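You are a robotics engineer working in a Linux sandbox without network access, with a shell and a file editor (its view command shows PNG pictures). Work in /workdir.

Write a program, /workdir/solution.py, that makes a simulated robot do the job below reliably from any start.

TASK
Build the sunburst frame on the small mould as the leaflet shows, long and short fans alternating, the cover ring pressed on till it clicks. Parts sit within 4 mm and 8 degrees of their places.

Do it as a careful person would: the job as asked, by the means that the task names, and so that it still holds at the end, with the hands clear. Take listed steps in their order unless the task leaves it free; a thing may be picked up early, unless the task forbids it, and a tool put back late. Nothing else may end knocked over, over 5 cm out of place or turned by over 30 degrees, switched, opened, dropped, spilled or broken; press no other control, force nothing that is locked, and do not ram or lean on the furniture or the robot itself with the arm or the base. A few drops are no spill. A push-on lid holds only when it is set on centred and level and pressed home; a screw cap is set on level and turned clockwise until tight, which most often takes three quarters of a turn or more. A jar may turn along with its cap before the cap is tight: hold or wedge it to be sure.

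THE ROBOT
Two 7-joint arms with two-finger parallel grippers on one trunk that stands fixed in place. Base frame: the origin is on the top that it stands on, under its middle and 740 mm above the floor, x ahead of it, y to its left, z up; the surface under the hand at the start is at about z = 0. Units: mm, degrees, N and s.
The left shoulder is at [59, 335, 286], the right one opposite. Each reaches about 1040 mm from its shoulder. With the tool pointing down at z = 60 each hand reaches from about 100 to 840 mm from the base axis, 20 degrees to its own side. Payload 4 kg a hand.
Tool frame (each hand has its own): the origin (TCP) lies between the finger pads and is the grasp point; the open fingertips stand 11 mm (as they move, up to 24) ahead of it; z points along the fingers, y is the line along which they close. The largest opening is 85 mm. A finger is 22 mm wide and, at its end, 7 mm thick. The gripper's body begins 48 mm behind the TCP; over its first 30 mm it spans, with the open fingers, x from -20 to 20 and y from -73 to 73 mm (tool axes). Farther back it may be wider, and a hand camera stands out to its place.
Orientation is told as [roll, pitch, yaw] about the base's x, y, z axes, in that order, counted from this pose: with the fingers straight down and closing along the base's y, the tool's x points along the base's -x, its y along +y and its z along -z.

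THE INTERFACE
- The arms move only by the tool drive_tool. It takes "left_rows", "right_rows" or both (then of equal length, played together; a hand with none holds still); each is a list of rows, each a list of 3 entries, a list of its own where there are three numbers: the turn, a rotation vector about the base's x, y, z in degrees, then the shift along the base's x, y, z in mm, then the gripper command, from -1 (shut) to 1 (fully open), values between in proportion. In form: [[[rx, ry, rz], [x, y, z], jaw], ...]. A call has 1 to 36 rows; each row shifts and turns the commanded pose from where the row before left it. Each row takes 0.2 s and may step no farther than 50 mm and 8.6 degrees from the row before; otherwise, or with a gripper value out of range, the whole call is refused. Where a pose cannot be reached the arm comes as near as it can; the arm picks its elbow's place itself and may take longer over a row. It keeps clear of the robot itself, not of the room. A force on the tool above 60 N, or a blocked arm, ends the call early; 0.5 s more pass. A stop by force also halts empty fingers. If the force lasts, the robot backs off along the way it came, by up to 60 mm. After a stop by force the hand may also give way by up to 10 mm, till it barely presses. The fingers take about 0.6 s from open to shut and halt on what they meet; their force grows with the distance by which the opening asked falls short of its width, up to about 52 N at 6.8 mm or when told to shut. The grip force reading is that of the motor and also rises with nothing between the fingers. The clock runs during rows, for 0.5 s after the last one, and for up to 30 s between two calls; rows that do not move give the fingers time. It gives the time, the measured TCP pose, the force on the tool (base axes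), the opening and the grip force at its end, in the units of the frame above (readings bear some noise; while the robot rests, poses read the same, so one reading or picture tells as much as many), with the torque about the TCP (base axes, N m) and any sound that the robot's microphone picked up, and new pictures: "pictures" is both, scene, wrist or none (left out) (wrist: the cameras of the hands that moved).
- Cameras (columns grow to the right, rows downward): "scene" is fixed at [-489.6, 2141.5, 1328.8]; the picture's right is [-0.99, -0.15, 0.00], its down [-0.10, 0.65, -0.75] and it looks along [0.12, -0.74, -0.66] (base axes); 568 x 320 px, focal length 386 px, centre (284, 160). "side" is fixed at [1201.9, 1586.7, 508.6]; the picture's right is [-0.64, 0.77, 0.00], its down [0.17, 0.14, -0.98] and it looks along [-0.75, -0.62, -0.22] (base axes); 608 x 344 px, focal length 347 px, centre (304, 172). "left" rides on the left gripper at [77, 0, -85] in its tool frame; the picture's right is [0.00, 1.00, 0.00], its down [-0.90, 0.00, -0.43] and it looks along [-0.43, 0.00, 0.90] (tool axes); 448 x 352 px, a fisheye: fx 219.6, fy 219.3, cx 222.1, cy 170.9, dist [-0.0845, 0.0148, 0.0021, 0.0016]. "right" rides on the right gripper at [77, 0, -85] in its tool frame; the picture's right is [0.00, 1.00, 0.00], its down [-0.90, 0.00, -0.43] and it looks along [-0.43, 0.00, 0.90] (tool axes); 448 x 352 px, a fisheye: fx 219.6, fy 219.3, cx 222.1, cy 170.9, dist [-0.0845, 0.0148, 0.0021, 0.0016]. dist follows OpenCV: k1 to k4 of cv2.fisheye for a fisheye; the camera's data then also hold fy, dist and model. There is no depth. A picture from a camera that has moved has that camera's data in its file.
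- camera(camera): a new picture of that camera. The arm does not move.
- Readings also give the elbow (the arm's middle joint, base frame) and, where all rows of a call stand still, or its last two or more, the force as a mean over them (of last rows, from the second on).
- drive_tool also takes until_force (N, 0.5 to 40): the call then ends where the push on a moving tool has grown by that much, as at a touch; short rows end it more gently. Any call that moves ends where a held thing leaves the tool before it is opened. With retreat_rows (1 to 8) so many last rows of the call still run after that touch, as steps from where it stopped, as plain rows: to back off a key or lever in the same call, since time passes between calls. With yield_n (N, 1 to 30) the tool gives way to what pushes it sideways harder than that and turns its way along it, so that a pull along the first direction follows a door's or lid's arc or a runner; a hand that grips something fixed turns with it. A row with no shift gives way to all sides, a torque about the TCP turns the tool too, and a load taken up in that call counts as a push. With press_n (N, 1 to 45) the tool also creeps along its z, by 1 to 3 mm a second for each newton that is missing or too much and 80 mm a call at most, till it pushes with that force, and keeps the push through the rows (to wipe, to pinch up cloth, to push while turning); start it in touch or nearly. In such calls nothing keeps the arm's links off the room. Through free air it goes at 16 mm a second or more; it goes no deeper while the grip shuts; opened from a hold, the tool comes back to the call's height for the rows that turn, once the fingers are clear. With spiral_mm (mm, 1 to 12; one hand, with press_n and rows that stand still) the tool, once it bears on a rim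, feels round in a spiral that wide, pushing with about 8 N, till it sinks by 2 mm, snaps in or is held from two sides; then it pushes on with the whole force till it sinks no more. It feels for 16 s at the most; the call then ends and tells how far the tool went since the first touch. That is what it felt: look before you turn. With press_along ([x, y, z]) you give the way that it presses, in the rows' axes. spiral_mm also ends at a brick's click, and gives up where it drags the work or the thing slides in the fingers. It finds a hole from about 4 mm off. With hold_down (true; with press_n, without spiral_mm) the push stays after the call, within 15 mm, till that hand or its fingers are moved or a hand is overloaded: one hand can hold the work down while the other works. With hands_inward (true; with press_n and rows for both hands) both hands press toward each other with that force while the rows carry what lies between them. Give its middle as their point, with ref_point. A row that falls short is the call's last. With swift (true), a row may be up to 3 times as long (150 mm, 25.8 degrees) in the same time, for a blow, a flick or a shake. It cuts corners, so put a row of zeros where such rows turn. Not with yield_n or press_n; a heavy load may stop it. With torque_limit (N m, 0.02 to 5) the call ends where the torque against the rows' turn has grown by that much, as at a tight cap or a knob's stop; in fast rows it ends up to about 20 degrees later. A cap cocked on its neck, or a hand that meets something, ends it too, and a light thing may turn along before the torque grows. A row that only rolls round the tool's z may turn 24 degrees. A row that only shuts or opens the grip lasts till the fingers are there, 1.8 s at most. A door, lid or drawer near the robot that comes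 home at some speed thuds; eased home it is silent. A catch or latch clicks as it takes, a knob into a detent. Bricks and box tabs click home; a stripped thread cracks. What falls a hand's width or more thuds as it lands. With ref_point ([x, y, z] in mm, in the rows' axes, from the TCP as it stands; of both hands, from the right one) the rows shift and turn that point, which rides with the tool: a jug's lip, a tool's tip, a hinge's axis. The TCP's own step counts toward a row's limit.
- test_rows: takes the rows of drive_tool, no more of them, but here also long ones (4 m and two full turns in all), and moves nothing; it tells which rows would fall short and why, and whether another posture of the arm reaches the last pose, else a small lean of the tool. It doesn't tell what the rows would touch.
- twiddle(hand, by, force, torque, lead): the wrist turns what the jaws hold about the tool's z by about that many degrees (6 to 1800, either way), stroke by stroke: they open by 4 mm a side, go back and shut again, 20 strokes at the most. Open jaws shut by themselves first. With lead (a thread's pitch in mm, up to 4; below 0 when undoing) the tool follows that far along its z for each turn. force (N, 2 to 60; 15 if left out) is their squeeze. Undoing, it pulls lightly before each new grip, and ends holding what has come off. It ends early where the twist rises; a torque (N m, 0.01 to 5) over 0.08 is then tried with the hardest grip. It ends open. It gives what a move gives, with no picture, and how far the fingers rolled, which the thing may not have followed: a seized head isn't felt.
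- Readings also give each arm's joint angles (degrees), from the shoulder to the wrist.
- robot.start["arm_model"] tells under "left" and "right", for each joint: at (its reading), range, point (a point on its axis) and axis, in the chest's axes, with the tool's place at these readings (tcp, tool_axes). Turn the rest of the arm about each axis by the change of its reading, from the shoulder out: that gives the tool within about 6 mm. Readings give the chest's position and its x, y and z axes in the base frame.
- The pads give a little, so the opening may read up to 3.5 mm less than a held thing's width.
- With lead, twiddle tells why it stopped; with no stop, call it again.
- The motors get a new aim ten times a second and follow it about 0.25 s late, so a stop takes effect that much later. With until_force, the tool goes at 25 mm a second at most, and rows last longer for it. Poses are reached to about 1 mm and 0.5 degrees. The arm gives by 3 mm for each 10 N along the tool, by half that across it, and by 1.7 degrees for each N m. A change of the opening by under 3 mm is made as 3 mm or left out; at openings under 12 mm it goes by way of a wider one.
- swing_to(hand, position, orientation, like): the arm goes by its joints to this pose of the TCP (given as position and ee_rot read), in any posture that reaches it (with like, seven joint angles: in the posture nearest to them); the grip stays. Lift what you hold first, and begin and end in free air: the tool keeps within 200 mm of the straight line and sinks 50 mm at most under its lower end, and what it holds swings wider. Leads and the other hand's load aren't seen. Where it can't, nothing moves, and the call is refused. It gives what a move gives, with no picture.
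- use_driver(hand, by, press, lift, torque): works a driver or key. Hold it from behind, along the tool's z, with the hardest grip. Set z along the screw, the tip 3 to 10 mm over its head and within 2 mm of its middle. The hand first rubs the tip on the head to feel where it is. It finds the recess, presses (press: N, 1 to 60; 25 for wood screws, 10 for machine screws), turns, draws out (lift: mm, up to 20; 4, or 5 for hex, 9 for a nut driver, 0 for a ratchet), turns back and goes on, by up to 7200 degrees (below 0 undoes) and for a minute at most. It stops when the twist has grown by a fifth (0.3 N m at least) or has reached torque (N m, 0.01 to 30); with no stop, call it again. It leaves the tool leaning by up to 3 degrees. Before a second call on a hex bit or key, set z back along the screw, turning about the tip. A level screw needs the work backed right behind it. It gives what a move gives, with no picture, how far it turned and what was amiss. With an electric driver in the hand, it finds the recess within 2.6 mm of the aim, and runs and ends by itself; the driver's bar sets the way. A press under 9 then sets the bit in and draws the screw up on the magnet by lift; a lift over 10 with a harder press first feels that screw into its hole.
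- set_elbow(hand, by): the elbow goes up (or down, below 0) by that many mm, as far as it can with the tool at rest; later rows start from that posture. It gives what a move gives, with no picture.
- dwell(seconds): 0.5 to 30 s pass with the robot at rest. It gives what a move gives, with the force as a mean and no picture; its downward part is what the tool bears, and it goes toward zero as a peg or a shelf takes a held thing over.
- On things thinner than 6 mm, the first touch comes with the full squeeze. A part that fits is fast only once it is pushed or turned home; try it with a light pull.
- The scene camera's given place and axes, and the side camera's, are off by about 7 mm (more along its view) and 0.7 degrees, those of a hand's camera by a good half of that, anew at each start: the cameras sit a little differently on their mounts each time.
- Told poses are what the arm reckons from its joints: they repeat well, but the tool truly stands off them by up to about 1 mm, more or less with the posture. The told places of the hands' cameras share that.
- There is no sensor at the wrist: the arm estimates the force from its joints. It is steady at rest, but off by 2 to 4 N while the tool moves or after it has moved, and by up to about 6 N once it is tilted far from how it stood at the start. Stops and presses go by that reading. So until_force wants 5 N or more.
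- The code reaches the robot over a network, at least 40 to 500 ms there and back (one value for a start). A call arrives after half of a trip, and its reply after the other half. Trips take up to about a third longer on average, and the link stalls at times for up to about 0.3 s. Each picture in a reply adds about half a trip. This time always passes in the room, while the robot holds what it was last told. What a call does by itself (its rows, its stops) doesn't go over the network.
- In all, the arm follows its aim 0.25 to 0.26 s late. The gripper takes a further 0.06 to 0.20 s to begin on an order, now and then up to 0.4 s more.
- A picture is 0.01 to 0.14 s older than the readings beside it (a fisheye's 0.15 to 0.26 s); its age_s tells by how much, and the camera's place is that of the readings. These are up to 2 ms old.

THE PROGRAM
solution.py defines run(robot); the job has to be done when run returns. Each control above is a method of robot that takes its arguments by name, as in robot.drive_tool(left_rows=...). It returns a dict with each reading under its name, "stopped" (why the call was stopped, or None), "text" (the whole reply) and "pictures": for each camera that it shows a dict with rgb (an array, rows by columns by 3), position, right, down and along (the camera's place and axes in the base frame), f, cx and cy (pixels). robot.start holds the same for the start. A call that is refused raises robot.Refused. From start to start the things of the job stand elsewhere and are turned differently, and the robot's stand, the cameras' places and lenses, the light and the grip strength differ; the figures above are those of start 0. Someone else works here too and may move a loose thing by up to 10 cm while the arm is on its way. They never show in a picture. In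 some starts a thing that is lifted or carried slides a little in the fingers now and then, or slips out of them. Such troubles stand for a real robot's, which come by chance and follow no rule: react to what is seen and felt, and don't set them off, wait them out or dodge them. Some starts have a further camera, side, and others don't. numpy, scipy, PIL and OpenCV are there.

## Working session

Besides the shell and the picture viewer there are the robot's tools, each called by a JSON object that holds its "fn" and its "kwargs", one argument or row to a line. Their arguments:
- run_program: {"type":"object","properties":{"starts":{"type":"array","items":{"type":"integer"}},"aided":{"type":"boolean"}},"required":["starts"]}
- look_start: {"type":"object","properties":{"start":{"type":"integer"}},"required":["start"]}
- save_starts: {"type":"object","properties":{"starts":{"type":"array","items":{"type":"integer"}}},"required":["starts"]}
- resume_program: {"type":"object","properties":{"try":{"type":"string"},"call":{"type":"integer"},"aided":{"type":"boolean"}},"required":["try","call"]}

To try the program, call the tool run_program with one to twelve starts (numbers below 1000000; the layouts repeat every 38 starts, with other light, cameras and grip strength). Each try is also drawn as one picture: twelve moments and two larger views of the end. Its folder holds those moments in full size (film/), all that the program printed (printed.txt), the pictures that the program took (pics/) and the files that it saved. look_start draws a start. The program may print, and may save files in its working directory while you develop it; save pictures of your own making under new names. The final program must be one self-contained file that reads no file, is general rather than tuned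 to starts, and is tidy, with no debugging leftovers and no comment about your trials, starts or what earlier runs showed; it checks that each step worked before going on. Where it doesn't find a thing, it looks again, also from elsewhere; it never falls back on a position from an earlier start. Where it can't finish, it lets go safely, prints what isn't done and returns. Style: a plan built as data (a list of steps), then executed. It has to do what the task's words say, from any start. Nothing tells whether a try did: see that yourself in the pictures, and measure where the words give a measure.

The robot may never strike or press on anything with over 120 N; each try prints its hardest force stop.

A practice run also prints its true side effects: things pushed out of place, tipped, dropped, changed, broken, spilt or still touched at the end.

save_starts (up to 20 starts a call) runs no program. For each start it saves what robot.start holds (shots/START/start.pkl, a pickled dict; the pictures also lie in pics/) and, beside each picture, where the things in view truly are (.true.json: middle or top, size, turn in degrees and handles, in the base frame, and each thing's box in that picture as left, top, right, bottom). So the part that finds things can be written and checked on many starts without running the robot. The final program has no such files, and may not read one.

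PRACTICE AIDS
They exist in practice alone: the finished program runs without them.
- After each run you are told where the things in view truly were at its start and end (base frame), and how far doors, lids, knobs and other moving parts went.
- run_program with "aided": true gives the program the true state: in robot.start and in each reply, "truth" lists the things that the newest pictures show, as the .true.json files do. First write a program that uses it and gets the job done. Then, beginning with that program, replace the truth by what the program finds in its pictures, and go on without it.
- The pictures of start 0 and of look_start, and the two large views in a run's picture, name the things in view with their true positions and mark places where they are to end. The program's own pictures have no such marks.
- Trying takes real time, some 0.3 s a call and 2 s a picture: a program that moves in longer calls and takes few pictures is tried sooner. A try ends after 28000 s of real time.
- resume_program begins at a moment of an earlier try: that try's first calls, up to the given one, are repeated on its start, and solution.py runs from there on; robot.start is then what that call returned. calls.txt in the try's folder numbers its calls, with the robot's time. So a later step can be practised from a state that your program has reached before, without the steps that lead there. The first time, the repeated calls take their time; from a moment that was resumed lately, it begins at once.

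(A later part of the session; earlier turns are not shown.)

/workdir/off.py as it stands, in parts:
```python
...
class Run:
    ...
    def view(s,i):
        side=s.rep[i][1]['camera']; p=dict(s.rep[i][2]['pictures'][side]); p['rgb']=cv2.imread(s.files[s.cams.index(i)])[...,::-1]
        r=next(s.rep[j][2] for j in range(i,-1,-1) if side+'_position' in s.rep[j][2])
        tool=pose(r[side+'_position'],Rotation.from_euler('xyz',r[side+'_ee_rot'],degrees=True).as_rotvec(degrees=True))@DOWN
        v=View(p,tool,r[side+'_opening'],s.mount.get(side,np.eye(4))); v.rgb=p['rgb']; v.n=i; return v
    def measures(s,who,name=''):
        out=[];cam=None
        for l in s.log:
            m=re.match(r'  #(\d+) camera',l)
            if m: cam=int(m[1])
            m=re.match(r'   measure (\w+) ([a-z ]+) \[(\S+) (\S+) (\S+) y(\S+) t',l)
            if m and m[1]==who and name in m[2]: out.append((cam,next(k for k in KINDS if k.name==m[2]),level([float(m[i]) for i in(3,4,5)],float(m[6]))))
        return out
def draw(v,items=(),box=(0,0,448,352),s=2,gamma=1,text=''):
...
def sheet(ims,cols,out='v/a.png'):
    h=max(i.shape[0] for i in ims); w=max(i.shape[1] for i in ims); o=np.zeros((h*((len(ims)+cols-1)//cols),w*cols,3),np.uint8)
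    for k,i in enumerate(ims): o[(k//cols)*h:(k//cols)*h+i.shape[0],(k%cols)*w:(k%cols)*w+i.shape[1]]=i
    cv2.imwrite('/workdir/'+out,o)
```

```bash
cd /workdir && cat dev_tail.py off.py ev2.py; ls; ls runs
```

```text
# ================================================================ practice recorder
import pickle as _pk, time as _tm, traceback as _tb, sys as _sy
_log = open('log.txt', 'w'); _replies = []
def L(*a): print(*a, file=_log, flush=True)
def _p(f): return f"[{f[0,3]:.1f} {f[1,3]:.1f} {f[2,3]:.1f} y{yaw_of(f):.1f} t{tilt_of(f):.1f}]"
class _Rec:
    def __init__(s, r):
        s.r, s.start, s.Refused, s.n = r, r.start, r.Refused, 0
        _replies.append(('start', {}, s._slim(r.start)))
    def _slim(s, rep):
        return {k: ({c: {a: b for a, b in p.items() if a != 'rgb'} for c, p in v.items()} if k == 'pictures' else v) for k, v in rep.items()}
    def __getattr__(s, name):
        def call(**kw):
            rep = getattr(s.r, name)(**kw); s.n += 1
            _replies.append((name, kw, s._slim(rep)))
            if name == 'drive_tool':
                h = 'left' if 'left_rows' in kw else 'right'
                odd = {k: v for k, v in rep.items() if not k.startswith(('left', 'right', 'chest', 'stopped')) and k not in ('text', 'pictures', 'time', 'stopped', 'truth', 'taken')}
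                L(f"  #{s.n} t{rep['time']:.0f} {h[0]} n{len(kw[h + '_rows'])}", *[f'{k}={v}' for k, v in kw.items() if k not in ('pictures', h + '_rows')], rep[h + '_position'], rep[h + '_ee_rot'], 'Fz', rep[h + '_ft_force'][2], 'op', rep[h + '_opening'], (rep['stopped'] or '')[:95], odd or '')
            else: L(f"  #{s.n} {name}", kw)
            return rep
        return call
def _trace(cls, name):
    f = getattr(cls, name)
    def g(self, *a, **k):
        L(name, *[x.name if isinstance(x, Kind) else _p(x) if getattr(x, 'shape', 0) == (4, 4) else x for x in a if not isinstance(x, (View, list))])
        try: return f(self, *a, **k)
        except (Setback, Unfinished) as e: L('  !!', name, repr(e)); raise
    setattr(cls, name, g)
for _n in ('find', 'take', 'put', 'survey', 'check', 'comb', 'recover', 'inspect'):
    if hasattr(Builder, _n): _trace(Builder, _n)
_detect, _measure, _sits, _calibrate, _depth = Builder.detect, measure, Builder.sits, calibrate, [0]
_names = {id(o): k.name for k in KINDS for o in (k.outline, k.in_hand)}
def _d(self, kind, *a, **k):
    _depth[0] += 1; r = _detect(self, kind, *a, **k); _depth[0] -= 1
    L('   detect', kind.name, *[f'{s.worth:.2f}{_p(s.frame)}' for s in r if s.worth > .24]); return r
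def measure(outline, frame, views, *a, **k):
    r = _measure(outline, frame, views, *a, **k)
    if not _depth[0]:
        d = inv(frame) @ r
        L('   measure', _sy._getframe(1).f_code.co_name, _names[id(outline)], _p(r), 'd', (carry(d, outline.middle) - outline.middle).round(1), turn_of(d).round(1), 'sup', *[f'{support(outline, r, v):.2f}' for v in views])
    return r
def _s(self, kind, slot, views):
    r = _sits(self, kind, slot, views)
    if not r: L('  !! not seated', kind.name, slot)
    return r
def calibrate(outline, frame, views):
    m, f = _calibrate(outline, frame, views)
    L('mount', _sy._getframe(1).f_locals['side'], m[:3, 3].round(2), turn_of(m).round(3), _p(f), *[f'{support(outline, f, v):.2f}' for v in views]); return m, f
Builder.detect, Builder.sits = _d, _s
_run = run
def run(robot):
    t = _tm.time()
    try: _run(_Rec(robot))
    except Exception: L(_tb.format_exc()); print(_tb.format_exc()[-600:])
    finally: _pk.dump(_replies, open('replies.pkl', 'wb')); L('real', t, _tm.time() - t)
import glob,pickle,re,sys,os
exec(''.join(open(f).read() for f in sorted(glob.glob('/workdir/src/[a-z]_*.py'))))
class Run:
    def __init__(s,n,st='*'):
        s.dir=sorted(glob.glob(f'/workdir/runs/{n:03d}_start{st}'))[0]; s.rep=pickle.load(open(s.dir+'/replies.pkl','rb')); s.log=open(s.dir+'/log.txt').read().split('\n')
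        s.mount={}
        for l in open(s.dir+'/printed.txt').read().split('\n')+s.log:
            m=re.match(r'(?:mount )?(left|right) \[(.*?)\] \[(.*?)\]',l)
            if m: s.mount[m[1]]=pose(*[np.array(m[i].split(),float) for i in(2,3)])
        s.pics={int(os.path.basename(f).split('_')[0]):f for f in glob.glob(s.dir+'/pics/*.png')}
        s.cams=[i for i,r in enumerate(s.rep) if r[0]=='camera']; s.files=[s.pics[k] for k in sorted(s.pics) if k>0]
    def view(s,i):
        side=s.rep[i][1]['camera']; p=dict(s.rep[i][2]['pictures'][side]); p['rgb']=cv2.imread(s.files[s.cams.index(i)])[...,::-1]
        r=next(s.rep[j][2] for j in range(i,-1,-1) if side+'_position' in s.rep[j][2])
        tool=pose(r[side+'_position'],Rotation.from_euler('xyz',r[side+'_ee_rot'],degrees=True).as_rotvec(degrees=True))@DOWN
        v=View(p,tool,r[side+'_opening'],s.mount.get(side,np.eye(4))); v.rgb=p['rgb']; v.n=i; return v
    def measures(s,who,name=''):
        out=[];cam=None
        for l in s.log:
            m=re.match(r'  #(\d+) camera',l)
            if m: cam=int(m[1])
            m=re.match(r'   measure (\w+) ([a-z ]+) \[(\S+) (\S+) (\S+) y(\S+) t',l)
            if m and m[1]==who and name in m[2]: out.append((cam,next(k for k in KINDS if k.name==m[2]),level([float(m[i]) for i in(3,4,5)],float(m[6]))))
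        return out
def draw(v,items=(),box=(0,0,448,352),s=2,gamma=1,text=''):
    x0,y0,x1,y1=box; im=(255*(v.rgb/255.)**gamma).astype(np.uint8)
    im=cv2.resize(np.ascontiguousarray(im[y0:y1,x0:x1,::-1]),None,fx=s,fy=s,interpolation=cv2.INTER_CUBIC)
    for o,f in items:
        pts,_,seen=v.silhouette(o,f); e=v.edges(o,f,2.0); 
        for i,q in zip(e.expected,v.project(carry(f,pts[seen]))):
            ok=i in e.borne_out
            cv2.circle(im,tuple(np.rint((q-[x0,y0]+.5)*s-.5).astype(int).tolist()),1,(0,255,0) if ok else (255,0,255),-1)
    cv2.putText(im,f'{v.n} {text}',(3,12),0,.4,(0,255,255),1); return im
def sheet(ims,cols,out='v/a.png'):
    h=max(i.shape[0] for i in ims); w=max(i.shape[1] for i in ims); o=np.zeros((h*((len(ims)+cols-1)//cols),w*cols,3),np.uint8)
    for k,i in enumerate(ims): o[(k//cols)*h:(k//cols)*h+i.shape[0],(k%cols)*w:(k%cols)*w+i.shape[1]]=i
    cv2.imwrite('/workdir/'+out,o)
from off import *
from collections import defaultdict
D=defaultdict(list); rng=np.random.default_rng(0)
def q(x): return np.percentile(x,[0,5,50,95,100]).round(2)
RUNS=eval(sys.argv[1]) if len(sys.argv)>1 else [(9,1),(11,0),(11,4),(11,7),(11,28)]
for r in [Run(*a) for a in RUNS]:
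    T={n:f for n,k,f in r.measures('track')}
    S=r.measures('sits','fan')+r.measures('check','fan'); seen=[]
    for n,k,f in S:
        if n not in T: continue
        ring=T[n]; a=yaw_of(ring)+SLOT*round(wrap(yaw_of(f)-yaw_of(ring))/SLOT)
        if any(abs(wrap(a-b))<8 for _,b in seen): continue
        seen.append((k,a)); v=r.view(n); seat=lambda a:at_height(level(ring[:3,3]+45.3*heading(a),a),68)
        for k2,b in seen:
            off=abs(wrap(b-a))
            if off>95: continue
            h=measure(k2.outline,seat(b),[v],(3,1,1.5,1,1,1.5)); e=middle(k2,inv(seat(b))@h)-k2.outline.middle; tag=k2.name+(' own' if off<5 else ' side')
            D[tag+' sup'].append(support(k2.outline,h,v)); D[tag+' dx'].append(e[0]); D[tag+' dy'].append(e[1]); D[tag+' dz'].append(e[2])
        for b in (a+22.5,a+45,a-22.5,a):
            for k2 in (LONG,SHORT):
                if not any(abs(wrap(b-c))<8 and k3 is k2 for k3,c in seen) and not(b==a and k2 is k):
                    D[k2.name+' neg'].append(support(k2.outline,measure(k2.outline,seat(b),[v],(3,1,1.5,1,1,1.5)),v))
    for n,k,f in r.measures('put'):
        v=r.view(n); o=k.in_hand or k.outline; g=measure(o,f,[v],(2,.1,1,0,2,.1) if k.is_fan else (2,2,1,2,2,2)); D[k.name+' held'].append(support(o,g,v))
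    for n,k,f in r.measures('find'):
        if abs(f[2,3]-k.rests[0])<1.5: v=r.view(n); D[k.name+' find'].append(support(k.outline,measure(k.outline,f,[v],(3,3,1,1,1,3)),v))
    for n,k,f in r.measures('track')[::3]: v=r.view(n); D[k.name+' track'].append(support(k.outline,measure(k.outline,f,[v],(3,3,0,0,0,2)),v))
for k in sorted(D): print(k,len(D[k]),q(D[k]))
__pycache__
ba.py
dev_tail.py
dims.py
ev1.py
ev2.py
exp1.py
final.py
geo.py
kr0.pkl
lib0.py
mk.sh
mont.py
off.py
pics
refit.py
runs
shots
solution.py
src
start0
steps.pkl
t_spot.py
tints.py
tints2.py
up.py
v
x_cover.py
003_start0
004_start0
005_start0
006_start0
007_start0
008_start0
009_start1
010_start1
011_start0
011_start28
011_start4
011_start7
```

View /workdir/runs/010_start1/film.png

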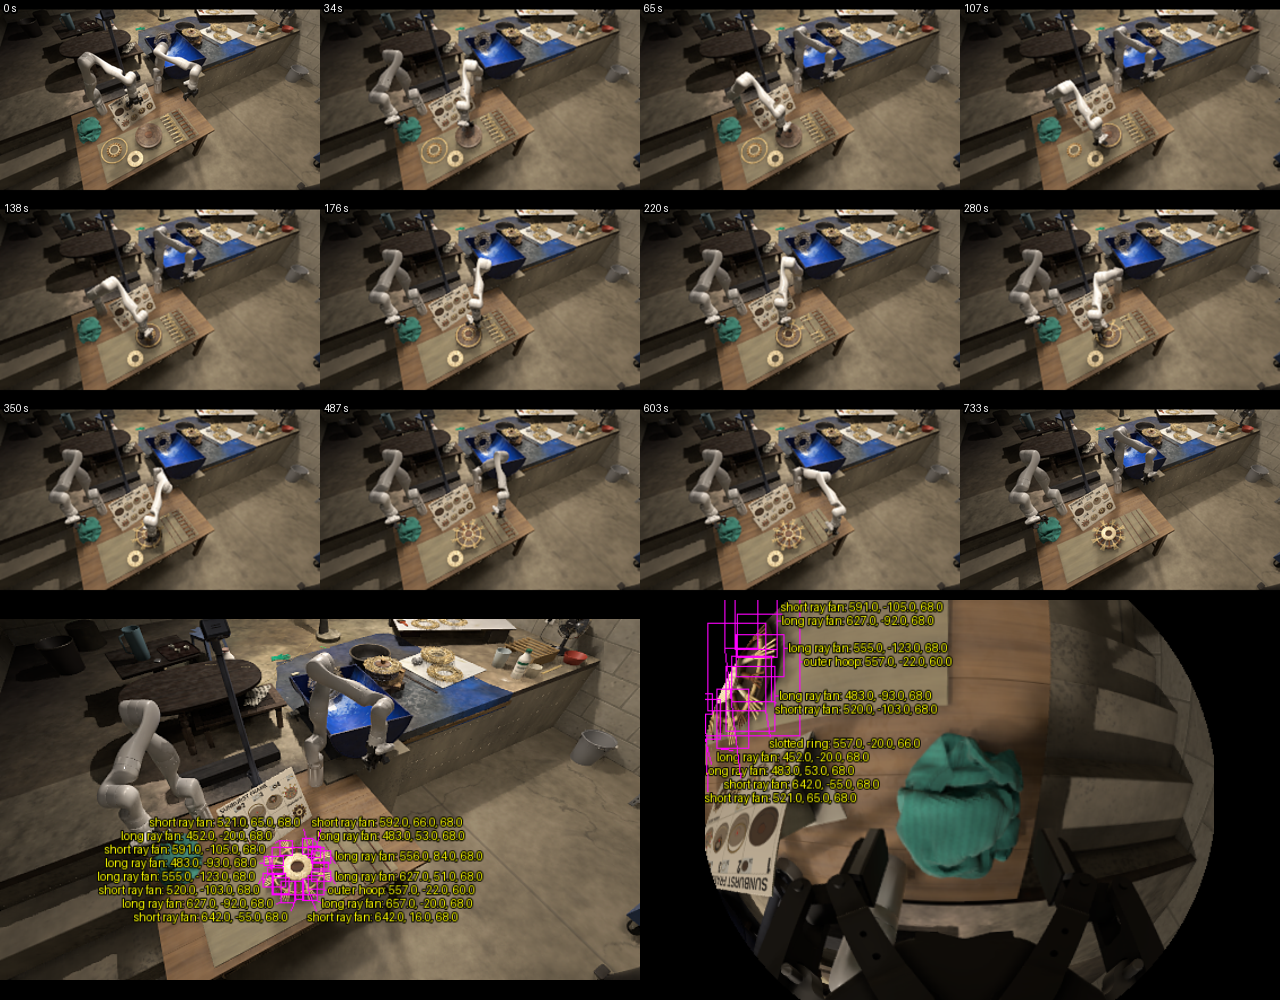

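```bash
cd /workdir && ls runs/011_start0 | head -30; ls runs/011_start0/film; nproc; free -g; sed -n 1,80p runs/009_start1/log.txt | cut -c1-220; cat t_spot.py
```

```text
calls.txt
film
film.png
log.txt
pics
printed.txt
replies.pkl
solution.py
00_0s.png
01_45s.png
02_85s.png
03_111s.png
04_162s.png
05_231s.png
06_323s.png
07_444s.png
08_609s.png
09_711s.png
10_833s.png
11_977s.png
2
               total        used        free      shared  buff/cache   available
Mem:               3           0           3           0           0           3
Swap:              0           0           0
survey (450, 0, 0)
  #1 t6 r n25 [362.2, -485.1, 309.9] [-0.2, -0.1, -179.8] Fz 2.1 op 85.1  {"right joints allow a turn about the tool's z of": [210.0, -140.0]}
  #2 t12 l n25 [428.5, 45.7, 310.0] [-0.2, 0.0, 180.0] Fz 0.6 op 85.1  {"left joints allow a turn about the tool's z of": [260.0, -150.0]}
  #3 camera {'camera': 'left'}
  #4 t14 l n6 [429.8, -44.4, 310.0] [0.2, 0.0, 179.9] Fz -0.2 op 85.1  {"left joints allow a turn about the tool's z of": [250.0, -160.0]}
  #5 camera {'camera': 'left'}
   detect mould 0.85[557.9 -17.8 60.8 y0.0 t0.0]
   detect mould 0.92[558.0 -18.2 61.0 y0.0 t0.0]
   detect hoop 0.98[530.1 -340.8 10.6 y0.0 t0.0] 0.26[520.8 299.4 9.0 y0.0 t0.0] 0.32[541.7 190.3 11.0 y0.0 t0.0]
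   detect hoop 0.98[530.0 -340.2 11.2 y0.0 t0.0] 0.27[520.5 301.5 6.2 y0.0 t0.0] 0.35[541.5 197.6 9.6 y0.0 t0.0]
   detect slotted ring 0.94[531.0 -341.7 9.1 y-0.1 t0.0] 0.32[257.0 122.7 7.4 y14.4 t0.0]
   detect slotted ring 0.95[530.9 -341.1 9.3 y-0.0 t0.0]
   detect cover ring 0.31[321.0 -177.5 8.6 y0.0 t0.0] 0.31[604.7 234.1 8.0 y0.0 t0.0] 0.35[562.9 235.3 8.7 y0.0 t0.0]
   detect cover ring 0.30[474.2 235.3 7.6 y0.0 t0.0] 0.41[605.0 235.0 7.8 y0.0 t0.0]
   detect long fan 0.96[477.1 164.4 23.3 y89.8 t0.0] 0.96[519.7 164.7 22.9 y89.9 t0.0] 0.96[647.1 164.0 23.5 y90.0 t0.0] 0.96[604.5 164.2 23.6 y89.9 t0.0] 0.96[434.1 165.1 22.8 y89.6 t0.0] 0.96[561.9 164.2 23.3 y89.7 t0.
   detect long fan 0.96[519.4 167.4 21.8 y89.7 t0.0] 0.96[433.9 167.2 22.4 y89.6 t0.0] 0.93[476.4 174.7 10.7 y90.1 t0.0] 0.96[604.7 166.1 23.9 y90.0 t0.0] 0.96[561.7 166.6 22.9 y89.7 t0.0] 0.93[647.2 165.9 23.4 y90.0 t0.
   detect short fan 0.37[434.9 303.6 20.7 y89.9 t0.0] 0.30[477.6 303.7 21.0 y89.9 t0.0] 0.26[520.5 303.4 21.1 y89.7 t0.0] 0.28[562.6 302.2 22.2 y89.7 t0.0] 0.35[606.2 303.3 20.8 y90.3 t0.0] 0.43[650.9 401.9 10.3 y-86.9 t
   detect short fan 0.22[434.9 302.7 22.1 y90.2 t0.0] 0.33[520.4 302.5 20.5 y90.1 t0.0] 0.24[476.8 315.8 8.4 y90.3 t0.0] 0.26[477.9 303.1 21.6 y90.3 t0.0] 0.24[562.5 302.0 21.6 y89.6 t0.0] 0.41[518.7 305.6 21.1 y176.9 t0
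  #6 t25 l n28 [607.1, -9.0, 115.5] [0.2, 0.0, 9.6] Fz -0.1 op 85.1  {"left joints allow a turn about the tool's z of": [60.0, -340.0]}
  #7 camera {'camera': 'left'}
  #8 t29 l n13 [515.0, 14.3, 231.0] [-0.2, -0.1, 74.4] Fz -0.4 op 85.1  {"left joints allow a turn about the tool's z of": [130.0, -280.0]}
  #9 camera {'camera': 'left'}
  #10 t34 l n14 [507.8, -18.6, 116.3] [0.2, -0.1, 144.5] Fz 0.7 op 85.1  {"left joints allow a turn about the tool's z of": [210.0, -210.0]}
  #11 camera {'camera': 'left'}
  #12 t36 l n7 [586.5, 23.2, 170.8] [0.2, -0.1, 144.5] Fz 0.1 op 85.1  {"left joints allow a turn about the tool's z of": [190.0, -200.0]}
  #13 camera {'camera': 'left'}
  #14 t41 l n14 [498.8, -20.9, 250.9] [0.0, 0.0, -145.3] Fz 1.0 op 85.1  {"left joints allow a turn about the tool's z of": [270.0, -130.0]}
  #15 camera {'camera': 'left'}
  #16 t45 l n14 [566.3, -66.7, 115.3] [0.1, 0.1, -80.4] Fz -0.1 op 85.1  {"left joints allow a turn about the tool's z of": [330.0, -60.0]}
  #17 camera {'camera': 'left'}
  #18 t51 l n22 [360.9, 485.1, 310.3] [-0.2, 0.1, 179.9] Fz 0.3 op 85.1  {"left joints allow a turn about the tool's z of": [150.0, -200.0]}
  #19 t56 r n21 [566.7, 29.7, 111.9] [0.1, 0.1, 77.6] Fz 0.1 op 85.1  {"right joints allow a turn about the tool's z of": [60.0, -340.0]}
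  #20 camera {'camera': 'right'}
  #21 t60 r n13 [510.2, -47.8, 226.7] [-0.1, -0.2, 142.5] Fz 0.5 op 85.1  {"right joints allow a turn about the tool's z of": [140.0, -280.0]}
  #22 camera {'camera': 'right'}
  #23 t65 r n14 [539.1, -66.3, 111.9] [0.2, -0.1, -147.7] Fz 0.8 op 85.1  {"right joints allow a turn about the tool's z of": [220.0, -210.0]}
  #24 camera {'camera': 'right'}
  #25 t68 r n7 [528.8, 22.5, 167.0] [0.2, 0.2, -147.3] Fz 1.0 op 85.1  {"right joints allow a turn about the tool's z of": [200.0, -210.0]}
  #26 camera {'camera': 'right'}
  #27 t72 r n13 [537.1, -74.9, 247.6] [0.1, 0.1, -77.2] Fz 3.0 op 85.1  {"right joints allow a turn about the tool's z of": [280.0, -130.0]}
  #28 camera {'camera': 'right'}
  #29 t76 r n14 [604.2, -30.5, 111.6] [-0.1, 0.3, -12.4] Fz -0.3 op 85.1  {"right joints allow a turn about the tool's z of": [340.0, -60.0]}
  #30 camera {'camera': 'right'}
find hoop 0
  #31 t82 r n23 [484.2, -359.5, 201.0] [0.1, -0.3, -157.6] Fz 0.3 op 40.9  {"right joints allow a turn about the tool's z of": [270.0, -210.0]}
  #32 camera {'camera': 'right'}
   detect hoop 0.94[527.7 -340.9 9.7 y0.0 t0.0]
  #33 t86 r n9 [570.0, -443.0, 70.0] [-0.2, 0.1, -157.6] Fz 4.0 op 40.9  {"right joints allow a turn about the tool's z of": [260.0, -180.0]}
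  #34 camera {'camera': 'right'}
   measure find hoop [528.1 -341.2 9.3 y-0.0 t0.0] d [ 0.4 -0.3 -0.4] [ 0.  0. -0.] sup 0.85 0.65
take hoop [528.1 -341.2 9.3 y-0.0 t0.0] [42.3 -102.1 25.5 y22.5 t0.0]
  #35 t88 r n2 [570.5, -442.9, 57.2] [-0.1, 0.1, -157.6] Fz 1.8 op 40.9  {"right joints allow a turn about the tool's z of": [260.0, -180.0]}
  #36 t90 r n6 until_force=8 [570.2, -442.6, 34.9] [-0.2, 0.1, -157.6] Fz 1.0 op 40.9  {"right joints allow a turn about the tool's z of": [260.0, -190.0]}
  #37 t91 r n2 [569.9, -442.9, 35.2] [0.1, -0.2, -157.6] Fz 3.0 op 12.0  {"right joints allow a turn about the tool's z of": [260.0, -190.0]}
  #38 t93 r n4 [570.2, -443.3, 47.2] [0.1, -0.1, -157.6] Fz -1.6 op 12.0  {"right joints allow a turn about the tool's z of": [260.0, -180.0]}
put hoop 0 [0.2 -110.0 25.7 y22.4 t0.2]
  #39 t97 r n15 [633.0, -208.3, 160.3] [0.1, -0.1, -157.6] Fz 1.7 op 12.0  {"right joints allow a turn about the tool's z of": [220.0, -190.0]}
  #40 camera {'camera': 'right'}
   measure track mould [556.8 -20.2 57.0 y0.0 t0.0] d [ 1.2 -0.5  0. ] [0. 0. 0.] sup 0.45
  #41 t100 r n8 [598.8, -121.9, 109.3] [0.1, -0.2, -157.6] Fz 2.4 op 12.0  {"right joints allow a turn about the tool's z of": [210.0, -210.0]}
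  #42 camera {'camera': 'right'}
   measure put hoop [556.8 -19.7 83.7 y0.0 t0.0] d [-0.2  0.4  0.3] [0. 0. 0.] sup 0.46
  #43 t102 r n2 [599.4, -123.1, 95.8] [0.1, -0.2, -157.6] Fz 1.5 op 12.0  {"right joints allow a turn about the tool's z of": [210.0, -210.0]}
  #44 t105 r n11 until_force=6 [598.8, -122.7, 80.7] [0.1, -0.2, -157.6] Fz 3.5 op 12.0 stopped in row 11 (right hand): the force on the tool changed by as much as was asked; the commanded pose now lies on the row's line
  #45 t107 r n2 [598.9, -122.7, 81.1] [0.1, -0.2, -157.6] Fz 1.4 op 23.6  {"right joints allow a turn about the tool's z of": [210.0, -210.0]}
  #46 t108 r n3 [599.2, -123.0, 95.7] [0.1, -0.1, -157.6] Fz 0.3 op 23.6  {"right joints allow a turn about the tool's z of": [210.0, -210.0]}
check hoop 0
  #47 t111 r n10 [510.6, -39.3, 227.1] [0.1, -0.2, -157.6] Fz 0.0 op 23.6  {"right joints allow a turn about the tool's z of": [200.0, -220.0]}
  #48 camera {'camera': 'right'}
   measure check hoop [556.8 -21.4 54.8 y-0.0 t0.0] d [-0.  -1.2  0.8] [ 0.  0. -0.] sup 0.95
find slotted ring 0
  #49 t116 r n14 [484.2, -360.3, 144.1] [0.0, 0.0, -157.6] Fz 2.2 op 47.7  {"right joints allow a turn about the tool's z of": [260.0, -210.0]}
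  #50 camera {'camera': 'right'}
   detect slotted ring 0.96[528.6 -341.2 9.1 y-0.2 t0.0]
  #51 t119 r n6 [547.2, -386.2, 74.0] [0.0, 0.0, -157.6] Fz 1.5 op 47.7  {"right joints allow a turn about the tool's z of": [260.0, -200.0]}
  #52 camera {'camera': 'right'}
   measure find slotted ring [528.7 -341.3 8.9 y-0.2 t0.0] d [ 0.1 -0.1 -0.2] [0. 0. 0.] sup 0.94 0.96
take slotted ring [528.7 -341.3 8.9 y-0.2 t0.0] [18.8 -45.3 30.5 y22.5 t0.0]
  #53 t121 r n2 [547.5, -386.1, 61.3] [0.0, 0.0, -157.6] Fz 1.5 op 47.7  {"right joints allow a turn about the tool's z of": [260.0, -200.0]}
  #54 t123 r n6 until_force=8 [547.5, -385.9, 39.2] [0.0, 0.0, -157.6] Fz 1.9 op 47.7  {"right joints allow a turn about the tool's z of": [260.0, -200.0]}
from dims import *
import time,json,sys
K=dict(mould=(mould_outline(),[57],2),hoop=(hoop_outline(),[9],2),ring=(ring_outline(),[9],2),cover=(cover_outline(),[9],2),long=(fan_outline(111,17,PALE),[22],12),short=(fan_outline(90.7,14.8,RED),[22,8],12))
for s in range(0,38,3):
    st=pickle.load(open(f'shots/{s}/start.pkl','rb')); th=json.load(open(f'shots/{s}/pics/000_right.true.json'))['things']
    H=level(th[0]['centre'],th[0]['yaw']-90); out=[]; t=time.time()
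    for n,(o,hs,most) in K.items():
        h='left' if n in('long','short') else 'right'
        tool=pose(st[h+'_position'])@DOWN; v=View(st['pictures'][h],tool,85,np.eye(4))
        c=[fit(o,f,[v],[5,5,5,.3,.3,3]) for f in spot(o,v,v.camera[:2,3]+[60,0],380,hs,most)]
        r=[(round(support(o,f,v),2),(inv(H)@f)[:2,3].round().astype(int).tolist(),round(wrap(yaw_of(inv(H)@f)))) for f in c]
        if most==2: out.append(n+' '+' '.join(f'{a:.2f}{b}' for a,b,_ in r))
        else:
            y0=502.5 if n=='long' else 642.5
            ok=[a for a,b,w in r if abs(b[1]-y0)<12 and abs(w-90)<5]; out.append(f'| {n} {len(ok)} min {min(ok+[1]):.2f} other '+' '.join(f'{a:.2f}{b}{w}' for a,b,w in r if not(abs(b[1]-y0)<12 and abs(w-90)<5) and a>.25))
    print(s,' '.join(out),round(time.time()-t,1))
```

```bash
cd /workdir && cat > t1.py <<'E'
from off import *
r=Run(11,4)
for l in r.log:
    if '!!' in l or l.startswith(('check','comb','recover')): print(l[:150])
S=r.measures('sits','fan')
ims=[draw(r.view(n),[(k.outline,f)],s=1) for n,k,f in S[:6]]
r=Run(11,28); S=r.measures('sits','fan'); ims+=[draw(r.view(n),[(k.outline,f)],s=1) for n,k,f in S[-3:]]
sheet(ims,3)
E
python3 t1.py
```

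```text
check hoop 0
check slotted ring 0
check long fan 0
check long fan 2
check long fan 4
check long fan 6
check long fan 8
check long fan 10
  !! not seated long fan 10
comb long fan [613.  -77.8 102.8]
check long fan 10
  !! not seated long fan 10
comb long fan [612.1 -77.7 117.6]
  !! put Setback('the left arm fell short')
recover long fan
  !! recover Setback('the left arm fell short')
```

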